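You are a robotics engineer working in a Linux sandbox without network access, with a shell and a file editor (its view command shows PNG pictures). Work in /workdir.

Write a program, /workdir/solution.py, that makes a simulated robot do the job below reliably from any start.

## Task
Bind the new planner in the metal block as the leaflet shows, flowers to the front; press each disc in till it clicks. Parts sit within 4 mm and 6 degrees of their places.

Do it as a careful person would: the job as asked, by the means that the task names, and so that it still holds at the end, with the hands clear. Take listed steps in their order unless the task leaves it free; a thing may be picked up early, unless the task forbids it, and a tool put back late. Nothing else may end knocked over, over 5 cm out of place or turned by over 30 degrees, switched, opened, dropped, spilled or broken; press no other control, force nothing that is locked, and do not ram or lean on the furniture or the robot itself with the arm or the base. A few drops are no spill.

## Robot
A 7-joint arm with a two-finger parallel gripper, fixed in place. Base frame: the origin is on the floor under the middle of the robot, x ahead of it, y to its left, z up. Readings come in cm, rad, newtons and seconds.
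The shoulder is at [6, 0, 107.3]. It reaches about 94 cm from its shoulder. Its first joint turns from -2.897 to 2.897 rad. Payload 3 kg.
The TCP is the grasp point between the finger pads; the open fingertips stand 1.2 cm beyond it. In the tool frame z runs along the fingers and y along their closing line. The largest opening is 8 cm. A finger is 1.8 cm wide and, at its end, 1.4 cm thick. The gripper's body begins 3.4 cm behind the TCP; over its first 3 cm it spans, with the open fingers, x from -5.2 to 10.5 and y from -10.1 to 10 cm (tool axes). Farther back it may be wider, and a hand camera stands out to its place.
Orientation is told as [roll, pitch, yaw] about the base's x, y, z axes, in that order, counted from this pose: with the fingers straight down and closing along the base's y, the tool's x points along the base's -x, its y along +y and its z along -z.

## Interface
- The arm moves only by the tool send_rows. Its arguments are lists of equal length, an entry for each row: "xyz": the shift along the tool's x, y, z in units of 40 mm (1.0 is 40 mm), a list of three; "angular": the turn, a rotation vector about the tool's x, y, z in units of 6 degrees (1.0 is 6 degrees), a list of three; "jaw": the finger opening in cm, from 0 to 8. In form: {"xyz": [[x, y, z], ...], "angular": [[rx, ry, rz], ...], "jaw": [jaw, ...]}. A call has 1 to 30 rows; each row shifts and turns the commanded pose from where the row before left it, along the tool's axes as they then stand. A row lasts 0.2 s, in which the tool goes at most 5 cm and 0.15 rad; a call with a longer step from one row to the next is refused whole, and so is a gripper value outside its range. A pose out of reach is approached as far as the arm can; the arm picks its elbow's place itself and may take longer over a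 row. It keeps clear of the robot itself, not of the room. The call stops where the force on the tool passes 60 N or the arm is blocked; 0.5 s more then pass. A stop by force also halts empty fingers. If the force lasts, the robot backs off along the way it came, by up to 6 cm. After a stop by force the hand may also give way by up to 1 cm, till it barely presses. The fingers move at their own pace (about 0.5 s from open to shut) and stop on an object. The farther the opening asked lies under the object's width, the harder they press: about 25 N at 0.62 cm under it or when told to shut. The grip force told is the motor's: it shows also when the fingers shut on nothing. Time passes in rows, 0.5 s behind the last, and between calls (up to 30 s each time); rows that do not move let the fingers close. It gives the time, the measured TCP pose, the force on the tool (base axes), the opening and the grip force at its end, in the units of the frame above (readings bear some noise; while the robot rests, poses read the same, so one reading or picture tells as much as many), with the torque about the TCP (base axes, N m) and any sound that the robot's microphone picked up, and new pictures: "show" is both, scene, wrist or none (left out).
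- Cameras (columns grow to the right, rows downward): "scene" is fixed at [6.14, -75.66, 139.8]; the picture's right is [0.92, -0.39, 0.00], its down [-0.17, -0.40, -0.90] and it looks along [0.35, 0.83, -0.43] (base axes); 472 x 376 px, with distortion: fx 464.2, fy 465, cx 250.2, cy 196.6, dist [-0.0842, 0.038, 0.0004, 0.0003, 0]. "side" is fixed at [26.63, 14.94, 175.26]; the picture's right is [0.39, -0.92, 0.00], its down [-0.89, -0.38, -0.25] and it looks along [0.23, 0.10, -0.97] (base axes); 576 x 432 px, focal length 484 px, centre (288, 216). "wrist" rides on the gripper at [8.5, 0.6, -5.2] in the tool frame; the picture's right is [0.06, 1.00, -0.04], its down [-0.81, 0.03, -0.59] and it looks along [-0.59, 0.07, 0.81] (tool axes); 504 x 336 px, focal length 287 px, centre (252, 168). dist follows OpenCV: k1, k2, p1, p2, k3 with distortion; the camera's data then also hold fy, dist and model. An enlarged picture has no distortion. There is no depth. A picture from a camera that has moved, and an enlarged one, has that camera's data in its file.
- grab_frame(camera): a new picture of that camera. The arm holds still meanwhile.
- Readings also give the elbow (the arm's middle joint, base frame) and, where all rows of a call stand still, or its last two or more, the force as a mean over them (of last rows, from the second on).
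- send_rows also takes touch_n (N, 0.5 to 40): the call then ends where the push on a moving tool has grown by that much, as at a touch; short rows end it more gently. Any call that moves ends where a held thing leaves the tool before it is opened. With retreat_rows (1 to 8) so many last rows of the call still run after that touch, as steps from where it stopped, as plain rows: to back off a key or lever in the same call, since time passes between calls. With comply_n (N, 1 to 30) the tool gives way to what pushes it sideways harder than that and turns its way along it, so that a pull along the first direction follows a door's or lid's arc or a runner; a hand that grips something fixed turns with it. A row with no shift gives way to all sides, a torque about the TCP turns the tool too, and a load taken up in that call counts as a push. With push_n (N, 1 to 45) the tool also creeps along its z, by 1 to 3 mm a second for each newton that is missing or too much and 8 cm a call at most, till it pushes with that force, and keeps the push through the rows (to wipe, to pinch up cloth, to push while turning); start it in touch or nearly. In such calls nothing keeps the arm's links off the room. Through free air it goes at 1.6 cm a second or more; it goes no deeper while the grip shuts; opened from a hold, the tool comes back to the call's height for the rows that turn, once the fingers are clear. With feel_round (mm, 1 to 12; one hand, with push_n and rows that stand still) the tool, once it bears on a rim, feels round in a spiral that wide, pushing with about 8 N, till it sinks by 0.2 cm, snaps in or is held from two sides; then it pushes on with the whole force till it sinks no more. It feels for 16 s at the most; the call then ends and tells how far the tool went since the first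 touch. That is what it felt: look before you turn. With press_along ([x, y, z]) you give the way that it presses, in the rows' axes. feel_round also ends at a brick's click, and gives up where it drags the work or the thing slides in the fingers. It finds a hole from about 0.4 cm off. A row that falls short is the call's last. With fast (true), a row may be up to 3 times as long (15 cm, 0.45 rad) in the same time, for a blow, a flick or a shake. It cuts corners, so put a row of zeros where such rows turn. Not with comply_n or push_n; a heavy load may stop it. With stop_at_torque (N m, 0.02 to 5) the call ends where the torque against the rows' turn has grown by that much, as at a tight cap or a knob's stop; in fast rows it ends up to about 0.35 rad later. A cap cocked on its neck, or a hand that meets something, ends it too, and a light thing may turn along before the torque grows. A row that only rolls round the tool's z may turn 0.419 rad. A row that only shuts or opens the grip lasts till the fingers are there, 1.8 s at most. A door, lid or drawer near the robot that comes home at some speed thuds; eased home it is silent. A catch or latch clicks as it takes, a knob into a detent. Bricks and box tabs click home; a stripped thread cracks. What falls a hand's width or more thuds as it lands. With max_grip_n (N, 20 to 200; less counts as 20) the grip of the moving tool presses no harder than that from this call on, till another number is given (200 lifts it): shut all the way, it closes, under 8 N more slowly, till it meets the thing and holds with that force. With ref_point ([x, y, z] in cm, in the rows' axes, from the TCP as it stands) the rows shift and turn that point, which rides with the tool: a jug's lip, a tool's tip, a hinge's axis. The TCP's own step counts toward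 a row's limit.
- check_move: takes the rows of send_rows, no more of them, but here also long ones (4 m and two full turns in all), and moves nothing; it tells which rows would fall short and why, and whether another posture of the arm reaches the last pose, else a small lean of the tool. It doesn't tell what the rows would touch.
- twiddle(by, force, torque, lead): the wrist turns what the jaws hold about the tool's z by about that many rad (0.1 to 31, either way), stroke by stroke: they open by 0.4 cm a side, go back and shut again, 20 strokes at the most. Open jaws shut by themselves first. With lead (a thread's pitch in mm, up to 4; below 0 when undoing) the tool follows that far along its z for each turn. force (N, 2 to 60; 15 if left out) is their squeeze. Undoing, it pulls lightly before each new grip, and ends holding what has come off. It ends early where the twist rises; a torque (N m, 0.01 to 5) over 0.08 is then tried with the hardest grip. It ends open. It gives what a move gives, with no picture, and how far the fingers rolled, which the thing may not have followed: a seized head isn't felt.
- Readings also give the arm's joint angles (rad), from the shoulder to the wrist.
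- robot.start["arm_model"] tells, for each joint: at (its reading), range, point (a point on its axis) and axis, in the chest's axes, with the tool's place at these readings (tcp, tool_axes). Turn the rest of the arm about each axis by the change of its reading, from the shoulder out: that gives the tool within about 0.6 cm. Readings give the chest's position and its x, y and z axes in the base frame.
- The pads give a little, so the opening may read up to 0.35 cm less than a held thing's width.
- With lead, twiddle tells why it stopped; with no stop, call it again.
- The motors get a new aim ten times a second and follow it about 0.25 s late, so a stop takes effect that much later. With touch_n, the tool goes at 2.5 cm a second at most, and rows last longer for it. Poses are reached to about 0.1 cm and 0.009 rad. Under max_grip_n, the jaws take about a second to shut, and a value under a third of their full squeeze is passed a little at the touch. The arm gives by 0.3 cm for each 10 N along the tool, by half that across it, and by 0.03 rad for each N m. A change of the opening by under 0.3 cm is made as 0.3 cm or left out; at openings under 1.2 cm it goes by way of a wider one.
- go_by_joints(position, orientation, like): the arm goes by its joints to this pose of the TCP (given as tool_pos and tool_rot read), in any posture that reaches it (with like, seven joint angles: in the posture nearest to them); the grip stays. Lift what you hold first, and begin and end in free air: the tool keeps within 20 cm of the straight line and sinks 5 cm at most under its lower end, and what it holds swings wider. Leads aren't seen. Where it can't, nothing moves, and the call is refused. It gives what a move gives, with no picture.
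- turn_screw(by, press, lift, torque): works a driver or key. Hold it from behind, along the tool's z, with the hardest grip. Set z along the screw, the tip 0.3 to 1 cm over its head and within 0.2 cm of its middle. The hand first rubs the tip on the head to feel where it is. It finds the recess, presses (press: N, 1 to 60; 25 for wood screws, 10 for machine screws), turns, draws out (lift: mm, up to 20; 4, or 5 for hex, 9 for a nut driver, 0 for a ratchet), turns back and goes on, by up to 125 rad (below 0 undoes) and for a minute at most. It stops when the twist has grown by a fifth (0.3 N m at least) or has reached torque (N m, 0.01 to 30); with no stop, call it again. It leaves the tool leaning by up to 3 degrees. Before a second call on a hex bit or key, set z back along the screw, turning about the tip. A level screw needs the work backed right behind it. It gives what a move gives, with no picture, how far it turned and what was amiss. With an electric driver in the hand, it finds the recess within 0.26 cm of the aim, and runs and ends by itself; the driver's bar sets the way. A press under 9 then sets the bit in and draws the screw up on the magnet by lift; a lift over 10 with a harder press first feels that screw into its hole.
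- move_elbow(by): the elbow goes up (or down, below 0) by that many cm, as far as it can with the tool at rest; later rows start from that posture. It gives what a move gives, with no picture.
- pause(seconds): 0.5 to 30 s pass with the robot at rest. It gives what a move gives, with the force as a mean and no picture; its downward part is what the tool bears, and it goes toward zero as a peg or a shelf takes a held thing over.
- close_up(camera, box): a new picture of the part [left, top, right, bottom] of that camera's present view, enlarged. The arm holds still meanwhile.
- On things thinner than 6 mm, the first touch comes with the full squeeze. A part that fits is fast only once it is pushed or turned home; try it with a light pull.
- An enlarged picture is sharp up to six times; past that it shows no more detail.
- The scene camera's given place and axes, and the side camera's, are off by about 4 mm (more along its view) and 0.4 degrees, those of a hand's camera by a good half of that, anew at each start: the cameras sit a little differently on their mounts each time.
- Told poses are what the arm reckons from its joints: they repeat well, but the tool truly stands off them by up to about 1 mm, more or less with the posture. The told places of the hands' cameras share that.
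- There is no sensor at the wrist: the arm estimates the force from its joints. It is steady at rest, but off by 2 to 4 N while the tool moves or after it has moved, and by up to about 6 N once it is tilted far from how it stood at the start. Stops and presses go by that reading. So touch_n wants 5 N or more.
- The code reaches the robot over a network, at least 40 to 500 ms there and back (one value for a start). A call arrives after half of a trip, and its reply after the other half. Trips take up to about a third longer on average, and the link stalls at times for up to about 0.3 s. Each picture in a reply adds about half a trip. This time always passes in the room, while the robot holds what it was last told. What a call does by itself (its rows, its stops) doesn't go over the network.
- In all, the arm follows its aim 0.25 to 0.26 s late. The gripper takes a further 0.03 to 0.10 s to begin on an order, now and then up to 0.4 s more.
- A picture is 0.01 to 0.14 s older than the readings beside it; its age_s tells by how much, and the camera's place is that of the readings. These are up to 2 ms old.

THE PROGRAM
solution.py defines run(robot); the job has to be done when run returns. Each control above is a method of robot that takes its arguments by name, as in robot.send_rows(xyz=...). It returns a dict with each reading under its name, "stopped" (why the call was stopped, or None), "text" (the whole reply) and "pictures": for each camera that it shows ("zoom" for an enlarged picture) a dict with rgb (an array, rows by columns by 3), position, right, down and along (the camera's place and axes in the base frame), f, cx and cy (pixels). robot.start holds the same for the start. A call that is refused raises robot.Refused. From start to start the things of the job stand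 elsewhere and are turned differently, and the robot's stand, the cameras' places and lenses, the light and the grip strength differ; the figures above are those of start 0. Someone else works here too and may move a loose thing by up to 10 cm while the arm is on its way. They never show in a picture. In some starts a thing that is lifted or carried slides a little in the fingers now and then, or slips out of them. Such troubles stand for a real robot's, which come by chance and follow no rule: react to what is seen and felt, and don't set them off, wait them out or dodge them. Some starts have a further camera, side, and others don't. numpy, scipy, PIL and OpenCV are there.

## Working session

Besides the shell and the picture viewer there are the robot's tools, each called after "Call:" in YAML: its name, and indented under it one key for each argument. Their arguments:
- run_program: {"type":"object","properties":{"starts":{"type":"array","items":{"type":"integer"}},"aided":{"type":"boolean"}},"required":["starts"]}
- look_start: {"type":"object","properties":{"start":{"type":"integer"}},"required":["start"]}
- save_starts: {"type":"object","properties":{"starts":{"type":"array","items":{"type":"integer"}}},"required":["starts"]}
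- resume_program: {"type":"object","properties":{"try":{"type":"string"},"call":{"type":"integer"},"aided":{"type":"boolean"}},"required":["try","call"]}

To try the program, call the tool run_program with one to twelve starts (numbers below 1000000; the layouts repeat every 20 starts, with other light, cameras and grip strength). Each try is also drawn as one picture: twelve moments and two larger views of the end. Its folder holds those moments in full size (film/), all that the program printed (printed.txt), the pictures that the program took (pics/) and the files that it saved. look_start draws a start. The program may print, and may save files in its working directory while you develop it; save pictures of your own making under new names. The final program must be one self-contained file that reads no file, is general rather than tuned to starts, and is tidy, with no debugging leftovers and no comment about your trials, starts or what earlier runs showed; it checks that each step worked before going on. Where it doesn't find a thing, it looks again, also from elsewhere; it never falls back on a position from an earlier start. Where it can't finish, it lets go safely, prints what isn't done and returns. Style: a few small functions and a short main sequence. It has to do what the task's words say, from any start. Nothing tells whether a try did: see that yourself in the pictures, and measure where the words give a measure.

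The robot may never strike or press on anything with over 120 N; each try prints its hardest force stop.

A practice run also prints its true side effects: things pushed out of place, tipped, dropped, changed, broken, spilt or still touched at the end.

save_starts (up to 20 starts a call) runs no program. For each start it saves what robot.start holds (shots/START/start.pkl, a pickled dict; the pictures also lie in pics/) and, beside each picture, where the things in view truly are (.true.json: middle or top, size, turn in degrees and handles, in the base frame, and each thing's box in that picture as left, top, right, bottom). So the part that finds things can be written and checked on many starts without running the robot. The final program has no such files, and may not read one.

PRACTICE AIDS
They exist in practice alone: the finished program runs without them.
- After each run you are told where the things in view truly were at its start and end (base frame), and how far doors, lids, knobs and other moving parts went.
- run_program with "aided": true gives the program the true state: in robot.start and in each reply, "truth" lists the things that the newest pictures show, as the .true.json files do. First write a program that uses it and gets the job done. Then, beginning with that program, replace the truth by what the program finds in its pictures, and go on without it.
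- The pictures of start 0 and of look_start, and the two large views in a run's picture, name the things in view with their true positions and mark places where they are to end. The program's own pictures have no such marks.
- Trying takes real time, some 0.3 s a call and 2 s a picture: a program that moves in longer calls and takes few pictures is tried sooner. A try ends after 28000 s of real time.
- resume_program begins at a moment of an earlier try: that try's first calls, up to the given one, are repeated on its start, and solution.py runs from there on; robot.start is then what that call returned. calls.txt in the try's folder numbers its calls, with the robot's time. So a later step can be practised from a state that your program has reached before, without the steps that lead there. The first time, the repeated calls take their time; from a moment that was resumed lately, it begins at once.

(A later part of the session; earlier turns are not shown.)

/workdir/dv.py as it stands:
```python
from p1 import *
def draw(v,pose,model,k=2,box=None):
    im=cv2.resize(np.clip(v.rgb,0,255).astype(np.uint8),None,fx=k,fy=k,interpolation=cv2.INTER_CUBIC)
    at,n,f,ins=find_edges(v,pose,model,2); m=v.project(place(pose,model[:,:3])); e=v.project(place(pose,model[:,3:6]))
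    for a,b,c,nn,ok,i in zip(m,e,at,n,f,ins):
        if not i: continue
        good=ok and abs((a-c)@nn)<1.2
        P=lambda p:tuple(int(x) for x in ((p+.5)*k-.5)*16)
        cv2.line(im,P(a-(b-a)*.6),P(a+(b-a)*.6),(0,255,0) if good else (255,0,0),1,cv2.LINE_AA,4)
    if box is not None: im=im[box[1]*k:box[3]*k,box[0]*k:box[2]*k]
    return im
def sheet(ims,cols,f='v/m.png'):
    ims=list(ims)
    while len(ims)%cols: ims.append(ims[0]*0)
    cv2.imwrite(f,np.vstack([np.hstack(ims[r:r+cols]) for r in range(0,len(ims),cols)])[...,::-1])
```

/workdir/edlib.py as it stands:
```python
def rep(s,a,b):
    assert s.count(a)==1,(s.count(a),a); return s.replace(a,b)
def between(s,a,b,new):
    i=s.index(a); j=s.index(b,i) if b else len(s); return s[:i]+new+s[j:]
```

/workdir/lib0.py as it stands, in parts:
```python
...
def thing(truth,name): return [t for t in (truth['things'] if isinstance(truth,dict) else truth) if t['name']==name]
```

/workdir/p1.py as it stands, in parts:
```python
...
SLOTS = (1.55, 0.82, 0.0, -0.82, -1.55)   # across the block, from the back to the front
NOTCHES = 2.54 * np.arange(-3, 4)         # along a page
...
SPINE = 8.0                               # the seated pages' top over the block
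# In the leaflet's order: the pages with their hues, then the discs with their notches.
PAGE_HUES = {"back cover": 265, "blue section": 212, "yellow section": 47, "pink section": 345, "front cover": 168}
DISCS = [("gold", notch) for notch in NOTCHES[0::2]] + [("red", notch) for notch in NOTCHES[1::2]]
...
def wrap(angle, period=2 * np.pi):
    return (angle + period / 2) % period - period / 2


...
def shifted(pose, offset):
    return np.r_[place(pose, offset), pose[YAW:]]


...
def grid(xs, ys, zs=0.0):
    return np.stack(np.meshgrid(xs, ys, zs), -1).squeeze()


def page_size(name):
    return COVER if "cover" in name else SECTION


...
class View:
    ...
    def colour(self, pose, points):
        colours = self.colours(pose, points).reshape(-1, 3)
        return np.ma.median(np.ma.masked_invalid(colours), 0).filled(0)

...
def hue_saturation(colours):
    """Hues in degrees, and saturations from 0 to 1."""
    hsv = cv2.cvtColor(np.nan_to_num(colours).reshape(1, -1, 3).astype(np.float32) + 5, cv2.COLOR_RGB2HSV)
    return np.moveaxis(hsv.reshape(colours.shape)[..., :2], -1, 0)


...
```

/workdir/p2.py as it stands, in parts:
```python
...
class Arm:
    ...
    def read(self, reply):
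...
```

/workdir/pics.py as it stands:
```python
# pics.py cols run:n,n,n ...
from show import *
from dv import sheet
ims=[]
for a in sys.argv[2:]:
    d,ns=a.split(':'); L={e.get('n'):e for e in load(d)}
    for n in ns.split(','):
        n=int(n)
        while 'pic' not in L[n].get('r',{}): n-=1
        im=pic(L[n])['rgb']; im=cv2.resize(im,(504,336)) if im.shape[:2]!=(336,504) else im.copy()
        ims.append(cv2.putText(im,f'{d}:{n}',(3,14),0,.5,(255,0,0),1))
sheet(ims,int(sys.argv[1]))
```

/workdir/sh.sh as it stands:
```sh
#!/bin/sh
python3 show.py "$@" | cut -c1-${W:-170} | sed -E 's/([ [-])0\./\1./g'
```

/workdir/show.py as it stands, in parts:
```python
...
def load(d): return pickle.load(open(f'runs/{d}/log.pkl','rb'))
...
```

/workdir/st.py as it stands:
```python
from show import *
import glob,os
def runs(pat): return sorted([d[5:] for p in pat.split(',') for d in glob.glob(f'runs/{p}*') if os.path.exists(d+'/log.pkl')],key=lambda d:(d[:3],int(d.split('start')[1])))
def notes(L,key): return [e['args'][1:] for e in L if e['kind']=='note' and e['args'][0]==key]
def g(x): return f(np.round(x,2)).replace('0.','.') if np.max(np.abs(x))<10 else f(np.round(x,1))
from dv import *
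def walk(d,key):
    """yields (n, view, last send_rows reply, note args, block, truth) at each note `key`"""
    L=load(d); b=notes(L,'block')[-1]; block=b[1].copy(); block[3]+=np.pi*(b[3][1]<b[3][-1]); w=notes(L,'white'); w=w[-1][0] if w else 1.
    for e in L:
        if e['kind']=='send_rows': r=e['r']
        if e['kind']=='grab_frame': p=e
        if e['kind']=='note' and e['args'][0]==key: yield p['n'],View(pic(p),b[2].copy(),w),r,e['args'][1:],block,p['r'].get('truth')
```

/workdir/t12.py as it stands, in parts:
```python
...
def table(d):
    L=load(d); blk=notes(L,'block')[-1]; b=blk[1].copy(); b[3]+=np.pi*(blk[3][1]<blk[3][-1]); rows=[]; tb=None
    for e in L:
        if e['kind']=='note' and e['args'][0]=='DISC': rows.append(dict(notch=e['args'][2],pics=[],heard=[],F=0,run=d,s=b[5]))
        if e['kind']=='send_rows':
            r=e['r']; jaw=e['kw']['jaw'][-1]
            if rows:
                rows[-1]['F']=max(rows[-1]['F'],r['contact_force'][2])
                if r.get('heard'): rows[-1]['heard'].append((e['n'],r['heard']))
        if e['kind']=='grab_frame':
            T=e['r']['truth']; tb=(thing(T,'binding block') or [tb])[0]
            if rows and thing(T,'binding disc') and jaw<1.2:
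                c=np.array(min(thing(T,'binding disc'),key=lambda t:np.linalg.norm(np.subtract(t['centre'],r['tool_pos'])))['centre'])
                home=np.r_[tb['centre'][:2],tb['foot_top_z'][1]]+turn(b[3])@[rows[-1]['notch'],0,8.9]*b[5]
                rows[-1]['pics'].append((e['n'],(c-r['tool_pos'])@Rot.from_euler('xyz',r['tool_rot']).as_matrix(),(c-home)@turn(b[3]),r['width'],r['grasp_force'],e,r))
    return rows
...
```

Call:
run_program:
  starts: [261,262,263,264,265,266]
  aided: true

```text
start 261: the program ran to its end; ended at 923 s after 560 calls; force stops 0; side effects: bind disc1 was dropped, not set down; picture: runs/039_start261/film.png
truly, at the start (base frame, cm): binding block middle [55.2, 35.2, 75.7], turned 113.0 degrees; front cover middle [30.8, 53.2, 79.8], turned -59.0 degrees; pink section middle [40.8, 59.2, 79.5], turned 121.0 degrees; yellow section middle [37.5, 57.2, 79.5], turned 121.0 degrees; blue section middle [27.6, 51.3, 79.5], turned 121.0 degrees; back cover middle [34.1, 55.2, 79.8], turned -59.0 degrees; binding disc middle [55.5, 1.5, 75.9], turned 104.0 degrees; binding disc middle [53.7, 7.1, 75.9], turned -74.0 degrees; binding disc middle [51.3, 15.7, 75.9], turned -74.0 degrees; binding disc middle [54.7, 4.3, 75.9], turned -73.0 degrees; binding disc middle [50.5, 18.5, 75.9], turned 106.0 degrees; binding disc middle [52.2, 12.9, 75.9], turned -74.0 degrees; binding disc middle [52.9, 10.0, 75.9], turned -74.0 degrees; disc rack middle [53.0, 10.0, 74.2], turned -74.0 degrees
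truly, at the end (base frame, cm): binding block middle [55.2, 35.2, 75.7], turned 113.0 degrees; front cover middle [56.7, 35.8, 79.8], turned 113.0 degrees; pink section middle [56.0, 35.5, 80.1], turned 113.0 degrees; yellow section middle [55.2, 35.2, 80.1], turned 113.0 degrees; blue section middle [54.5, 34.9, 80.1], turned 113.0 degrees; back cover middle [53.9, 34.6, 79.8], turned -67.0 degrees; binding disc middle [56.2, 33.0, 86.6], turned 114.0 degrees; binding disc middle [54.6, 22.0, 74.4], turned -156.0 degrees; binding disc middle [55.9, 15.9, 74.5], turned -164.0 degrees; binding disc middle [55.2, 35.2, 86.6], turned -66.0 degrees; binding disc middle [54.3, 37.4, 86.6], turned 114.0 degrees; binding disc middle [57.2, 30.7, 86.6], turned -67.0 degrees; binding disc middle [58.1, 28.5, 86.6], turned -66.0 degrees; leaflet middle [72.0, 56.7, 87.5], turned -55.0 degrees; disc rack middle [53.0, 10.0, 74.2], turned -74.0 degrees
A gold disc: fake.
LOST the missing disc was not found
A red disc: fake.
LOST the missing disc was not found

start 262: the program ran to its end; ended at 314 s after 192 calls; force stops 0; side effects: none; picture: runs/039_start262/film.png
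truly, at the start (base frame, cm): binding block middle [38.2, 48.1, 76.1], turned 12.0 degrees; front cover middle [24.2, 74.8, 80.6], turned -10.0 degrees; pink section middle [22.7, 66.7, 80.2], turned -10.0 degrees; yellow section middle [25.7, 83.3, 80.2], turned -10.0 degrees; blue section middle [25.0, 79.1, 80.2], turned 170.0 degrees; back cover middle [23.4, 70.7, 80.6], turned -10.0 degrees; binding disc middle [62.9, 39.3, 76.3], turned -74.0 degrees; binding disc middle [66.5, 26.7, 76.3], turned -74.0 degrees; binding disc middle [63.8, 36.1, 76.3], turned -74.0 degrees; binding disc middle [67.3, 23.5, 76.3], turned -74.0 degrees; binding disc middle [64.7, 33.0, 76.3], turned -74.0 degrees; binding disc middle [68.2, 20.4, 76.3], turned -74.0 degrees; binding disc middle [65.6, 29.8, 76.3], turned -74.0 degrees
truly, at the end (base frame, cm): binding block middle [38.2, 48.1, 76.1], turned 12.0 degrees; front cover middle [22.8, 67.7, 80.6], turned -10.0 degrees; pink section middle [21.9, 61.2, 77.3], turned -10.0 degrees; yellow section middle [38.2, 48.2, 81.0], turned -168.0 degrees; blue section middle [38.0, 49.0, 81.0], turned 12.0 degrees; back cover middle [37.8, 49.8, 80.6], turned -168.0 degrees; binding disc middle [62.9, 39.3, 76.3], turned -74.0 degrees; binding disc middle [66.5, 26.7, 76.3], turned -74.0 degrees; binding disc middle [63.8, 36.1, 76.3], turned -74.0 degrees; binding disc middle [67.3, 23.5, 76.3], turned -74.0 degrees; binding disc middle [64.7, 33.0, 76.3], turned -74.0 degrees; binding disc middle [68.2, 20.4, 76.3], turned -74.0 degrees; binding disc middle [65.6, 29.8, 76.3], turned -74.0 degrees; page rack middle [22.8, 67.5, 75.2], turned -10.0 degrees
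The pink section: it slipped from the fingers.
Stopped: the pink section was not found. Not done: pink section, front cover, gold disc, gold disc, gold disc, gold disc, red disc, red disc, red disc.

start 263: the program ran to its end; ended at 379 s after 219 calls; force stops 0; side effects: none; picture: runs/039_start263/film.png
truly, at the start (base frame, cm): binding block middle [30.0, 75.0, 76.0], turned 173.0 degrees; front cover middle [-0.9, 67.6, 80.2], turned 0.0 degrees; pink section middle [-0.9, 71.6, 79.9], turned 0.0 degrees; yellow section middle [-0.9, 75.5, 79.9], turned 0.0 degrees; blue section middle [-1.0, 59.9, 79.9], turned 180.0 degrees; back cover middle [-1.0, 63.7, 80.2], turned 0.0 degrees; binding disc middle [35.4, 52.8, 76.2], turned 176.0 degrees; binding disc middle [41.4, 52.4, 76.2], turned 176.0 degrees; binding disc middle [38.4, 52.6, 76.2], turned 176.0 degrees; binding disc middle [50.4, 51.8, 76.2], turned 176.0 degrees; binding disc middle [47.4, 52.0, 76.2], turned -2.0 degrees; binding disc middle [44.4, 52.2, 76.2], turned -4.0 degrees; binding disc middle [53.4, 51.6, 76.2], turned -4.0 degrees
truly, at the end (base frame, cm): binding block middle [30.1, 75.0, 76.0], turned 173.0 degrees; front cover middle [-0.9, 67.4, 80.2], turned 0.0 degrees; pink section middle [30.1, 75.8, 80.6], turned -7.0 degrees; yellow section middle [30.0, 75.0, 80.6], turned -7.0 degrees; blue section middle [30.0, 74.1, 80.6], turned 173.0 degrees; back cover middle [29.9, 73.4, 80.2], turned -7.0 degrees; binding disc middle [35.4, 52.8, 76.2], turned 176.0 degrees; binding disc middle [41.4, 52.4, 76.2], turned 176.0 degrees; binding disc middle [38.4, 52.6, 76.2], turned 176.0 degrees; binding disc middle [50.4, 51.8, 76.2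], turned 176.0 degrees; binding disc middle [47.4, 52.0, 76.2], turned -2.0 degrees; binding disc middle [44.4, 52.2, 76.2], turned -4.0 degrees; binding disc middle [53.4, 51.6, 76.2], turned -4.0 degrees; leaflet middle [33.4, 99.9, 87.8], turned 5.0 degrees; disc rack middle [44.4, 52.2, 74.5], turned -4.0 degrees; page rack middle [-0.9, 67.5, 75.3], turned 0.0 degrees
Stopped: the pink section was not found. Not done: pink section, front cover, gold disc, gold disc, gold disc, gold disc, red disc, red disc, red disc.

start 264: the program ran to its end; ended at 1673 s after 933 calls; force stops 0; side effects: none; picture: runs/039_start264/film.png
truly, at the start (base frame, cm): binding block middle [26.6, 49.0, 75.7], turned -153.0 degrees; front cover middle [16.2, 66.5, 79.9], turned -98.0 degrees; pink section middle [20.3, 66.0, 79.6], turned 82.0 degrees; yellow section middle [8.5, 67.6, 79.6], turned 82.0 degrees; blue section middle [24.2, 65.5, 79.6], turned 82.0 degrees; back cover middle [12.3, 67.0, 79.9], turned -98.0 degrees; binding disc middle [53.2, 25.8, 75.9], turned 160.0 degrees; binding disc middle [44.7, 29.3, 75.9], turned -22.0 degrees; binding disc middle [41.8, 30.5, 75.9], turned 155.0 degrees; binding disc middle [39.0, 31.7, 75.9], turned 158.0 degrees; binding disc middle [50.3, 27.0, 75.9], turned -22.0 degrees; binding disc middle [56.0, 24.7, 75.9], turned 158.0 degrees; binding disc middle [47.5, 28.2, 75.9], turned 158.0 degrees; page rack middle [16.3, 66.5, 74.9], turned -98.0 degrees
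truly, at the end (base frame, cm): binding block middle [27.4, 51.2, 75.7], turned -161.0 degrees; front cover middle [26.9, 52.7, 79.9], turned -161.0 degrees; pink section middle [27.1, 51.9, 80.3], turned 19.0 degrees; yellow section middle [27.4, 51.2, 80.3], turned 19.0 degrees; blue section middle [27.7, 50.4, 80.3], turned 19.0 degrees; back cover middle [27.9, 49.6, 79.9], turned -161.0 degrees; binding disc middle [29.8, 52.0, 87.0], turned -161.0 degrees; binding disc middle [32.1, 52.8, 87.0], turned 20.0 degrees; binding disc middle [25.0, 50.3, 87.0], turned -160.0 degrees; binding disc middle [27.4, 51.2, 87.0], turned -161.0 degrees; binding disc middle [55.7, 24.7, 75.2], turned -15.0 degrees; binding disc middle [52.7, 26.0, 75.5], turned 156.0 degrees; binding disc middle [34.5, 53.7, 87.0], turned -160.0 degrees; page rack middle [16.3, 66.5, 74.9], turned -98.0 degrees
A gold disc: fake.
A gold disc: it did not enter the holder.
A gold disc: the fingers missed it.
A gold disc: the fingers missed it.
A gold disc: the fingers missed it.
LOST a gold disc is not in its notch
A red disc: fake.
A red disc: it did not enter the holder.
A red disc: the fingers missed it.
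A red disc: the fingers missed it.
A red disc: the fingers missed it.
LOST a red disc is not in its notch

start 265: the program ran to its end; ended at 1497 s after 822 calls; force stops 0; side effects: bind disc4 was dropped, not set down; picture: runs/039_start265/film.png
truly, at the start (base frame, cm): binding block middle [33.1, 43.6, 75.6], turned 44.0 degrees; front cover middle [6.4, 63.6, 80.1], turned -60.0 degrees; pink section middle [17.2, 69.9, 79.8], turned 120.0 degrees; yellow section middle [2.7, 61.4, 79.8], turned 120.0 degrees; blue section middle [13.6, 67.8, 79.8], turned 120.0 degrees; back cover middle [10.1, 65.7, 80.1], turned -60.0 degrees; binding disc middle [42.8, 29.8, 75.8], turned -34.0 degrees; binding disc middle [53.6, 22.6, 75.8], turned -34.0 degrees; binding disc middle [45.5, 28.0, 75.8], turned -34.0 degrees; binding disc middle [56.3, 20.8, 75.8], turned -34.0 degrees; binding disc middle [48.2, 26.2, 75.8], turned -34.0 degrees; binding disc middle [59.0, 19.0, 75.8], turned -34.0 degrees; binding disc middle [50.9, 24.4, 75.8], turned -34.0 degrees; disc rack middle [50.8, 24.3, 74.0], turned -34.0 degrees
truly, at the end (base frame, cm): binding block middle [33.1, 43.6, 75.6], turned 44.0 degrees; front cover middle [34.2, 42.6, 80.1], turned 44.0 degrees; pink section middle [33.8, 43.0, 80.5], turned 44.0 degrees; yellow section middle [33.2, 43.6, 80.5], turned 44.0 degrees; blue section middle [32.5, 44.3, 80.5], turned 44.0 degrees; back cover middle [31.9, 44.9, 80.1], turned -136.0 degrees; binding disc middle [35.1, 45.5, 87.6], turned 45.0 degrees; binding disc middle [29.4, 39.9, 87.6], turned 44.0 degrees; binding disc middle [31.3, 41.8, 87.6], turned 44.0 degrees; binding disc middle [48.9, 57.1,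 73.2], turned -161.0 degrees; binding disc middle [38.8, 34.4, 73.2], turned 29.0 degrees; binding disc middle [33.2, 43.6, 87.6], turned 44.0 degrees; binding disc middle [27.5, 38.1, 87.6], turned 45.0 degrees; page rack middle [10.1, 65.7, 74.8], turned -60.0 degrees; leaflet middle [46.7, 78.4, 87.3], turned -43.0 degrees
A gold disc: fake.
A gold disc: the hand met something.
A gold disc: the hand met something.
A gold disc: the hand met something.
A gold disc: the hand met something.
LOST a gold disc is not in its notch
A red disc: fake.
A red disc: the hand met something.
A red disc: the hand met something.
A red disc: the hand met something.
A red disc: the hand met something.
LOST a red disc is not in its notch

start 266: the program ran to its end; ended at 1701 s after 943 calls; force stops 0; side effects: bind disc1 was dropped, not set down; picture: runs/039_start266/film.png
truly, at the start (base frame, cm): binding block middle [65.0, 3.2, 75.7], turned 73.0 degrees; front cover middle [79.2, 27.4, 79.8], turned -105.0 degrees; pink section middle [83.0, 26.4, 79.5], turned -105.0 degrees; yellow section middle [71.8, 29.4, 79.5], turned 75.0 degrees; blue section middle [86.8, 25.4, 79.5], turned -105.0 degrees; back cover middle [75.4, 28.4, 79.8], turned -105.0 degrees; binding disc middle [66.3, -22.9, 75.9], turned 87.0 degrees; binding disc middle [65.6, -34.9, 75.9], turned 87.0 degrees; binding disc middle [65.2, -40.9, 75.9], turned 87.0 degrees; binding disc middle [65.4, -37.9, 75.9], turned 87.0 degrees; binding disc middle [66.1, -25.9, 75.9], turned 87.0 degrees; binding disc middle [65.9, -28.9, 75.9], turned 87.0 degrees; binding disc middle [65.7, -31.9, 75.9], turned 87.0 degrees; disc rack middle [65.7, -31.9, 74.1], turned -93.0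 degrees
truly, at the end (base frame, cm): binding block middle [65.3, 3.3, 75.7], turned 74.0 degrees; front cover middle [66.8, 2.8, 79.8], turned 74.0 degrees; pink section middle [66.0, 3.1, 80.2], turned -106.0 degrees; yellow section middle [65.2, 3.3, 80.2], turned 74.0 degrees; blue section middle [64.4, 3.5, 80.2], turned -106.0 degrees; back cover middle [63.7, 3.7, 79.8], turned -106.0 degrees; binding disc middle [64.6, 0.9, 86.8], turned 74.0 degrees; binding disc middle [65.1, -19.8, 74.5], turned 87.0 degrees; binding disc middle [65.9, 5.7, 86.8], turned 74.0 degrees; binding disc middle [65.5, -37.8, 75.8], turned 87.0 degrees; binding disc middle [65.2, -40.3, 75.2], turned -52.0 degrees; binding disc middle [63.9, -1.5, 86.8], turned 74.0 degrees; binding disc middle [63.2, -3.8, 86.8], turned 74.0 degrees; leaflet middle [99.7, -11.8, 86.4], turned -83.0 degrees; page rack middle [78.3, 27.5, 74.9], turned -106.0 degrees
A gold disc: fake.
A gold disc: the fingers missed it.
A gold disc: the fingers missed it.
A gold disc: the fingers missed it.
A gold disc: the fingers missed it.
LOST a gold disc is not in its notch
A red disc: fake.
A red disc: the hand met something.
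A red disc: the hand met something.
A red disc: the hand met something.
LOST a red disc is not in its notch
A red disc: the hand met something.
A red disc: the hand met something.
A red disc: the hand met something.
A red disc: the hand met something.
LOST a red disc is not in its notch
```

```bash
cd /workdir
python3 ev.py 039 | cut -c1-300; ./sh.sh 039_start263 0 230 | grep -E "seated|PAGE|block" | cut -c1-200; ./sh.sh 039_start262 150 175 full | cut -c1-200 | tail -16
```

```text
039_start261  thud@262 thud@459
039_start262  MOVE@153 page r[-0.1 -0.3] piLEFT@156(t+3.7 z+17)
039_start264  thud@253 MOVE@376 bindin[0.1 0.3] MOVE@465 bindin[0.1 0.5] thud@616 MOVE@707 bindin[0.2 0.3] MOVE@708 bindin[0.2 0.5] MOVE@733 disc r[-0.3 0.1] MOVE@790 bindin[0.1 0.4]
039_start265  thud@252 thud@574
039_start266  ye-slide@138(t+15)[. -.6]t0 fr-slide@219(t+10)[.3 .]t0 thud@289 MOVE@412 bindin[0.4 0.3] thud@574
0 guess block 0 0 None
8 guess block 52 1.799 [30.203 74.973 79. 2.985 . 1.]
31 block 1. [30.019 75.002 78.214 3.019 . .973] [.039 .167 .715 .006 .004 -.005] {-1:0.48 1:0.997}
31 PAGE back cover
53 check block .925 [.008 -.021 .] .
74 seated back cover .895 [.086 -.028 .073 . . .] back cover
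74 PAGE blue section
95 check block .825 [.021 -.018 .] -.
115 seated blue section .895 [.051 -.023 .123 . . .] blue section
115 PAGE yellow section
135 check block .875 [.022 -.022 .] .001
147 seated yellow section .895 [.037 -.024 .137 . . .] yellow section
147 PAGE pink section
167 check block .975 [-.018 .001 .] .001
186 seated pink section .974 [-.038 -.021 .097 . . .] yellow section
190 seated pink section .947 [-.056 -.031 .133 . . .] yellow section
165   > 257.1 [20.93, 56.22, 105.54] [-.005, -.001, 1.405] F [.0, -.7, .4] w 7.98 []
166    grab_frame
166 page front cover .536 .947 [22.844 67.863 87.261 -.164 . 1.054]
166 page None .399 .632 [20.235 68.822 86.514 -.163 . 1.054]
166 guess pink section 0 1.017 [25.615 74.257 73.534 2.967 . 1.054]
167   > 263.3 [24.39, 67.37, 105.6] [-.002, .0, 1.4] F [1.2, -2.1, .2] w 7.98 []
168    grab_frame
168 page front cover .499 .789 [22.879 67.865 87.295 -.165 . 1.054]
168 page None .397 .684 [20.222 68.157 86.539 -.166 . 1.054]
169   > 267.1 [-3.04, 51.19, 124.36] [.002, .342, 1.744] F [2.3, .1, .4] w 7.98 []
170    grab_frame
171   > 270.1 [27.93, 47.16, 124.21] [-.002, .355, 1.138] F [1.8, -.5, 1.3] w 7.98 []
172    grab_frame
173   > 272.4 [50.9, 25.84, 124.3] [.003, .345, .518] F [.6, -.4, .0] w 7.98 []
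174    grab_frame
175   > 275.4 [58.01, -4.4, 124.39] [-.005, .358, -.085] F [-1.4, .4, 1.9] w 7.98 []
```

```bash
cd /workdir && cat > t27.py <<'EOF'
# hues at the seated check
from t12 import *
from multiprocessing import Pool
def job(d):
    o=[]
    try:
      for n,v,r,a,block,T in walk(d,'seated'):
        name=a[0]; size=page_size(name); pose=shifted(block,[0,SLOTS[list(PAGE_HUES).index(name)],SPINE])+a[2]
        h,s=hue_saturation(v.colour(pose, grid(NOTCHES[1:] - 1.27, -size[Y] / 2, [-0.3, -0.6, -0.9])))
        h2,s2=hue_saturation(v.colour(pose, grid(np.arange(-7,7,.5), -size[Y] / 2, np.arange(-4,-1.5,.3))))
        t=thing(T,name); home=bool(t) and np.linalg.norm(np.subtract(t[0]['centre'][:2],pose[:2]))<1
        o.append((d,n,name,home,float(wrap(h-PAGE_HUES[name],360)),float(s),float(wrap(h2-PAGE_HUES[name],360)),float(s2),a[1]))
    except Exception as e: print(d,e)
    return o
with Pool(4) as P: R=sum(P.map(job,runs(sys.argv[1])),[])
for name in PAGE_HUES:
    A=np.array([r[4:] for r in R if r[2]==name and r[3]]); print(name,len(A),'dh',np.sort(A[:,0])[[0,1,2,len(A)//2,-3,-2,-1]].round(),'s',g(np.sort(A[:,1])[:3]),'face dh',np.sort(A[:,2])[[0,1,2,len(A)//2,-3,-2,-1]].round(),g(np.sort(A[:,3])[:3]),'share',g(np.sort(A[:,4])[:4]))
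print([(r[0],r[2][:3],round(r[4]),g(r[8])) for r in R if not r[3]])
EOF
python3 t27.py 024,025,028,036,039; python3 pics.py 2 039_start263:147,186 039_start262:166,172
```

```text
back cover 54 dh [ 1.  2.  3. 11. 17. 18. 18.] s [.25 .31 .31] face dh [-2.  1.  2.  8. 13. 14. 14.] [.36 .39 .39] share [.63 .63 .63 .68]
blue section 54 dh [-4. -2. -1.  5.  9.  9.  9.] s [.25 .28 .29] face dh [-5. -2. -2.  4.  8.  8.  8.] [.31 .34 .34] share [.63 .71 .71 .74]
yellow section 54 dh [-11. -11. -11.  -2.   3.   4.   5.] s [.57 .57 .58] face dh [-10.  -9.  -9.  -1.   3.   5.   6.] [.59 .59 .59] share [.84 .89 .89 .89]
pink section 54 dh [-3. -2. -2. 16. 29. 31. 32.] s [.31 .31 .31] face dh [-4. -3. -2. 15. 27. 31. 31.] [.31 .31 .32] share [.68 .74 .82 .87]
front cover 51 dh [-29. -28. -26. -14.  -3.  -3.  -2.] s [.21 .23 .24] face dh [-21. -20. -18. -10.  -4.  -0.   0.] [.25 .25 .25] share [.47 .55 .58 .61]
[('024_start4', 'blu', 60, '.26'), ('024_start4', 'pin', 67, '.39'), ('024_start143', 'pin', 53, '.18'), ('024_start143', 'fro', 177, '.18'), ('024_start214', 'blu', 58, '.32'), ('024_start214', 'blu', 59, '.34'), ('025_start203', 'pin', 57, '.21'), ('025_start213', 'pin', 60, '.24'), ('036_start224', 'yel', 172, '.68'), ('036_start224', 'yel', 171, '.58'), ('036_start252', 'blu', 60, '.29'), ('036_start252', 'blu', 62, '.32'), ('039_start262', 'pin', 61, '.21'), ('039_start262', 'pin', 60, '.26')]
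```

View /workdir/v/m.png

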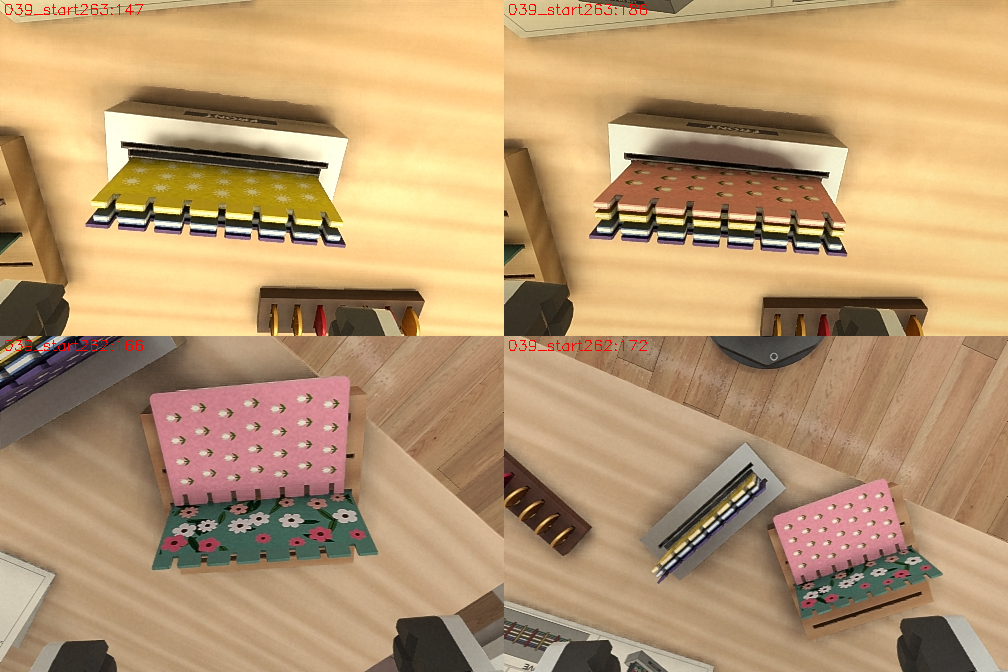

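```bash
cd /workdir && cat > t28.py <<'EOF'
# hues of the pages in the rack views
from t12 import *
from multiprocessing import Pool
def job(d):
    o=[]
    for n,v,r,a,block,T in walk(d,'page'):
        pose=a[3]
        for name in PAGE_HUES:
            t=thing(T,name); size=page_size(name)
            if t and np.linalg.norm(np.subtract(t[0]['centre'][:2],pose[:2]))<1 and abs(t[0]['foot_top_z'][1]-pose[2])<.3:
                h,s=hue_saturation(v.colour(pose, grid(NOTCHES[1:] - 1.27, -size[Y] / 2, [-0.3, -0.6, -0.9])))
                o.append((name,float(PAGE_HUES[name]+wrap(h-PAGE_HUES[name],360)),float(s)))
    return o
with Pool(4) as P: R=sum(P.map(job,runs(sys.argv[1])),[])
for name in PAGE_HUES:
    A=np.array([r[1:] for r in R if r[0]==name]); print(name,len(A),'h',np.sort(A[:,0])[[0,1,2,len(A)//2,-3,-2,-1]].round(),'s',g(np.sort(A[:,1])[:4]))
EOF
python3 t28.py 024,025,028,036,039; python3 t26.py 039 | cut -c1-330
```

```text
back cover 53 h [257. 262. 263. 270. 280. 280. 282.] s [.31 .31 .33 .33]
blue section 126 h [208. 209. 209. 218. 225. 225. 225.] s [.28 .3 .32 .32]
yellow section 183 h [37. 37. 37. 46. 52. 53. 54.] s [.48 .52 .53 .54]
pink section 246 h [330. 332. 332. 354. 369. 369. 369.] s [.26 .27 .27 .27]
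front cover 326 h [144. 144. 144. 160. 180. 181. 183.] s [.19 .22 .24 .24]
039_start264 
  @359 share.84 err[.04 .18 -.09] stop@366 bindi@375[.1 .2 -1.] bindi@376[.1 .3 -1.] upright seat0 stop@382 seat0.12 stop@385 seat-0.12 stop@388 seat0.24 stop@390 seat-0.24 stop@393 seat0.36 stop@396 stop@401
  @448 share.97 err[.01 .1 -.05] stop@455 bindi@465[.1 .5 -2.] upright seat0 stop@471 seat0.12 stop@473 seat-0.12 stop@475 seat0.24 stop@477 seat-0.24 stop@487 seat0.36
  @691 share1. err[.03 .12 .49] stop@698 disc @699[. -.1 .] bindi@707[.2 .3 .] bindi@708[.2 .5 -2.] upright seat0 stop@716 seat0.12 stop@718 seat-0.12 stop@720 seat0.24 stop@724 seat-0.24 stop@726 seat0.36 stop@729 disc @733[-.3 .1 -1.]
  @773 share1. err[-.03 .11 .39] stop@780 bindi@790[.1 .4 -2.] upright seat0
  @834 share1. err[-.07 .15 .82] stop@841 upright seat0
039_start265 
  @364 share1. err[-.04 .07 -.11] stop@369
  @414 share1. err[-.03 .05 -.16] stop@419
  @464 share1. err[-.01 .07 -.19] stop@469
  @514 share1. err[-.02 .06 -.18] stop@519
  @658 share1. err[-.06 -.04 1.25] leafl@663[. .1 1.] stop@663
  @709 share1. err[-.04 -.09 1.3] leafl@715[.1 .1 .] stop@715
  @761 share1. err[-.06 -.07 1.33] leafl@767[.1 .1 .] stop@767
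  @813 share1. err[-.06 -.06 1.3] leafl@819[.1 .1 .] stop@819
039_start266 
  @395 share1. err[.05 .13 .25] stop@402 bindi@412[.4 .3 1.] upright seat0 stop@420 seat0.12 stop@424 seat-0.12 stop@426 seat0.24 stop@429 seat-0.24
  @620 share1. err[.05 .04 .49] stop@626
  @672 share1. err[.05 .02 .45] stop@678
  @724 share1. err[.05 .02 .48] stop@730
  @776 share1. err[-.05 -.02 .44] stop@782
  @829 share1. err[.03 .03 .49] stop@835
  @881 share1. err[.03 .04 .43] stop@887
  @934 share1. err[.03 .12 .49] stop@940
```

```bash
cd /workdir && python3 - <<'EOF'
from edlib import *
s=open('p1.py').read()
s=rep(s,'{"back cover": 265, "blue section": 212, "yellow section": 47, "pink section": 345, "front cover": 168}','{"back cover": 268, "blue section": 220, "yellow section": 50, "pink section": 0, "front cover": 168}')
open('p1.py','w').write(s)
EOF
python3 t26.py 039_start264 full | awk '$1>=365 && $1<=386' | cut -c1-130; python3 t26.py 039_start265 full | awk '($1>=366 && $1<=369)||($1>=661&&$1<=663)' | cut -c1-130;  python3 t26.py 039_start266 full | awk '($1>=402 && $1<=413)||($1>=428&&$1<=436)||($1>=624&&$1<=626)' | cut -c1-130; python3 - <<'EOF'
from st import *
for d in ('039_start264','039_start266'):
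    print([round(e['r']['grasp_force']) for e in load(d) if e['kind']=='send_rows' and 2.5<e['kw']['jaw'][-1]<3.3][:22])
EOF
grep grab runs/039_start261/calls.txt | tail -12 | cut -d' ' -f1 | tr '\n' ' '
```

```text
    365 [47.46, 36.31, 75.51] F[-1.  0. -0.] w5.4 [.22 .08 -2.11] stop@366
    366 [47.43, 36.34, 74.47] F[-0.  0. -0.] w5.4 [.21 .11 -1.07]
    367 [47.43, 36.35, 74.47] F[-1.  0. -1.] w4.2 [.14 .06 -1.07]
    368 [47.4, 36.28, 77.44] F[ 1. -1. -1.] w4.2 [.15 .1 -1.04]
    369 [47.33, 36.37, 102.22] F[-1.  0. -1.] w4.2 [.16 .07 -1.02]
    370 [17.44, 35.8, 102.12] F[ 2. -0. -0.] w4.2 [.12 -.02 -1.02]
    371 [17.47, 35.86, 92.16] F[ 2.  1. -0.] w4.2 [.09 -.02 -1.02]
    372 [18.39, 38.7, 80.53] F[ 1.  1. -0.] w4.2 [.09 -.11 -.99]
    373 [18.34, 38.68, 80.09] F[ 1. -0.  1.] w4.2 [.07 -.05 -1.05]
    374 [18.38, 38.65, 78.38] F[1. 0. 3.] w4.18 [.13 -.09 -1.05] bindi@375[.1 .2 -1.]
    375 [18.41, 39.11, 77.64] F[-1. -0.  2.] w4.18 [.06 -.09 -1.] bindi@376[.1 .3 -1.]
    376 [18.78, 39.61, 77.16] F[-0.  0.  0.] w4.16 [.05 -.02 -1.01]
    377 [17.48, 36.22, 77.25] F[ 1. -0. -1.] w4.16 [.07 -.12 -1.] upright
    378 [17.46, 36.24, 102.25] F[ 0.  1. -1.] w4.16 [.07 -.02 -1.05]
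    379 [53.41, 25.91, 102.23] F[-0. -1. -1.] w4.16 [.1 .05 -1.03]
    380 [53.54, 25.93, 81.79] F[ 0. -2.  0.] w4.16 [.07 .07 -1.04]
    381 [53.44, 25.88, 78.81] F[ 0. -0.  1.] w4.16 [.08 .02 -1.07] seat0 stop@382
    382 [53.48, 25.84, 78.01] F[ 1. -1.  1.] w4.16 [.12 .09 -.98]
    383 [53.37, 25.98, 78.75] F[-0. -1. -0.] w4.16 [.12 .03 -1.02]
    384 [53.32, 25.9, 78.71] F[-0. -2. -1.] w4.16 [.08 .03 -.97] seat0.12 stop@385
    385 [53.28, 25.88, 78.0] F[ 1. -2.  1.] w4.16 [.08 .12 -1.06]
    386 [53.59, 25.91, 78.74] F[ 1. -0. -1.] w4.16 [.14 .07 -1.01]
    366 [44.41, 30.55, 102.07] F[ 0.  1. -1.] w5.6 [-17.1 2. -14.5]
    367 [38.63, 34.48, 102.04] F[ 1. -1. -1.] w5.6 [-10.2 2.2 -14.4]
    368 [38.79, 34.47, 93.09] F[ 1. -1. -1.] w5.6 [-10.2 2. -5.6] stop@369
    369 [38.74, 34.43, 81.69] F[ 0. -0.  0.] w5.6 [.11 -.01 -8.49]
    661 [48.79, 56.95, 102.07] F[ 1. -0. -2.] w5.6 [17.7 -1.4 -14.6]
    662 [48.85, 57.06, 94.48] F[-1. -0.  1.] w5.6 [17.9 -1.2 -6.9] leafl@663[. .1 1.] stop@663
    663 [48.88, 57.17, 79.92] F[ 1. -0.  0.] w5.6 [.12 .04 -6.72]
    402 [64.76, -10.75, 74.47] F[0. 2. 0.] w5.28 [-.17 .02 -1.07]
    403 [64.74, -10.67, 74.5] F[-1.  2. -0.] w4.11 [-.23 -.02 -1.1]
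    404 [64.73, -10.64, 77.4] F[-1.  2. -2.] w4.11 [-.28 .05 -1.]
    405 [64.68, -10.81, 102.4] F[ 0.  1. -1.] w4.11 [-.21 .02 -1.1]
    406 [53.77, -7.97, 102.43] F[-0.  2. -0.] w4.11 [-.13 -.08 -1.03]
    407 [53.66, -7.87, 92.24] F[-2.  0. -1.] w4.11 [-.17 -.1 -1.03]
    408 [56.3, -6.65, 80.57] F[-2.  1.  0.] w4.11 [-.22 -.09 -1.05]
    409 [56.32, -6.44, 80.28] F[-2.  1.  1.] w4.11 [-.22 -.09 -.96]
    410 [56.36, -6.57, 78.58] F[-3.  1.  5.] w4.11 [-.17 -.09 -.97]
    411 [56.63, -6.4, 77.71] F[-4.  0.  3.] w4.11 [-.18 -.03 -.89] bindi@412[.4 .3 1.]
    412 [57.22, -6.0, 77.32] F[-5.  1.  2.] w4.11 [-.18 -.04 -.91]
    413 [54.01, -7.74, 77.32] F[-3.  2. -1.] w4.11 [-.2 -.1 -.9] upright
    428 [65.27, -40.85, 78.96] F[0. 2. 1.] w4.08 [-.02 .09 -.99] seat0.24 stop@429
    429 [65.28, -40.84, 77.85] F[1. 3. 1.] w2.94 [-.1 .11 -2.72]
    430 [65.25, -41.34, 78.99] F[ 0.  3. -2.] w2.94 [.08 .11 -3.96] seat-0.24
    431 [65.26, -41.3, 77.49] F[ 1.  1. -1.] w2.94 [.44 .12 -2.5]
    432 [65.25, -41.26, 77.49] F[ 0.  1. -1.] w5.64 [.4 .11 -2.49]
    433 [65.2, -41.15, 102.38] F[-0.  2. -1.] w5.64 [3.6 -0. -26.6]
    434 [69.63, -29.48, 104.03] F[ 0. -1. -1.] w8.01 [7.4 3. -27.3]
    624 [65.28, -40.24, 95.68] F[-2.  1.  1.] w5.25 [-0. 2.5 -19.9]
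    625 [65.24, -40.22, 81.0] F[-4. -0.  2.] w5.25 [.06 2.44 -5.19] stop@626
    626 [65.27, -40.24, 79.19] F[-3. -1.  3.] w5.25 [-.08 .05 -3.99]
[19, 18, 18, 18, 18, 18, 18, 17, 18, 17, 17, 17, 18, 17, 18, 18, 18, 17, 18, 17, 17, 17]
[19, 18, 18, 18, 18, 19, 18, 18, 19, 18, 17, 18, 16, 16, 15, 16, 16, 16, 15, 16, 16, 16]
535 539 542 544 546 548 550 552 554 556 558 560 
```

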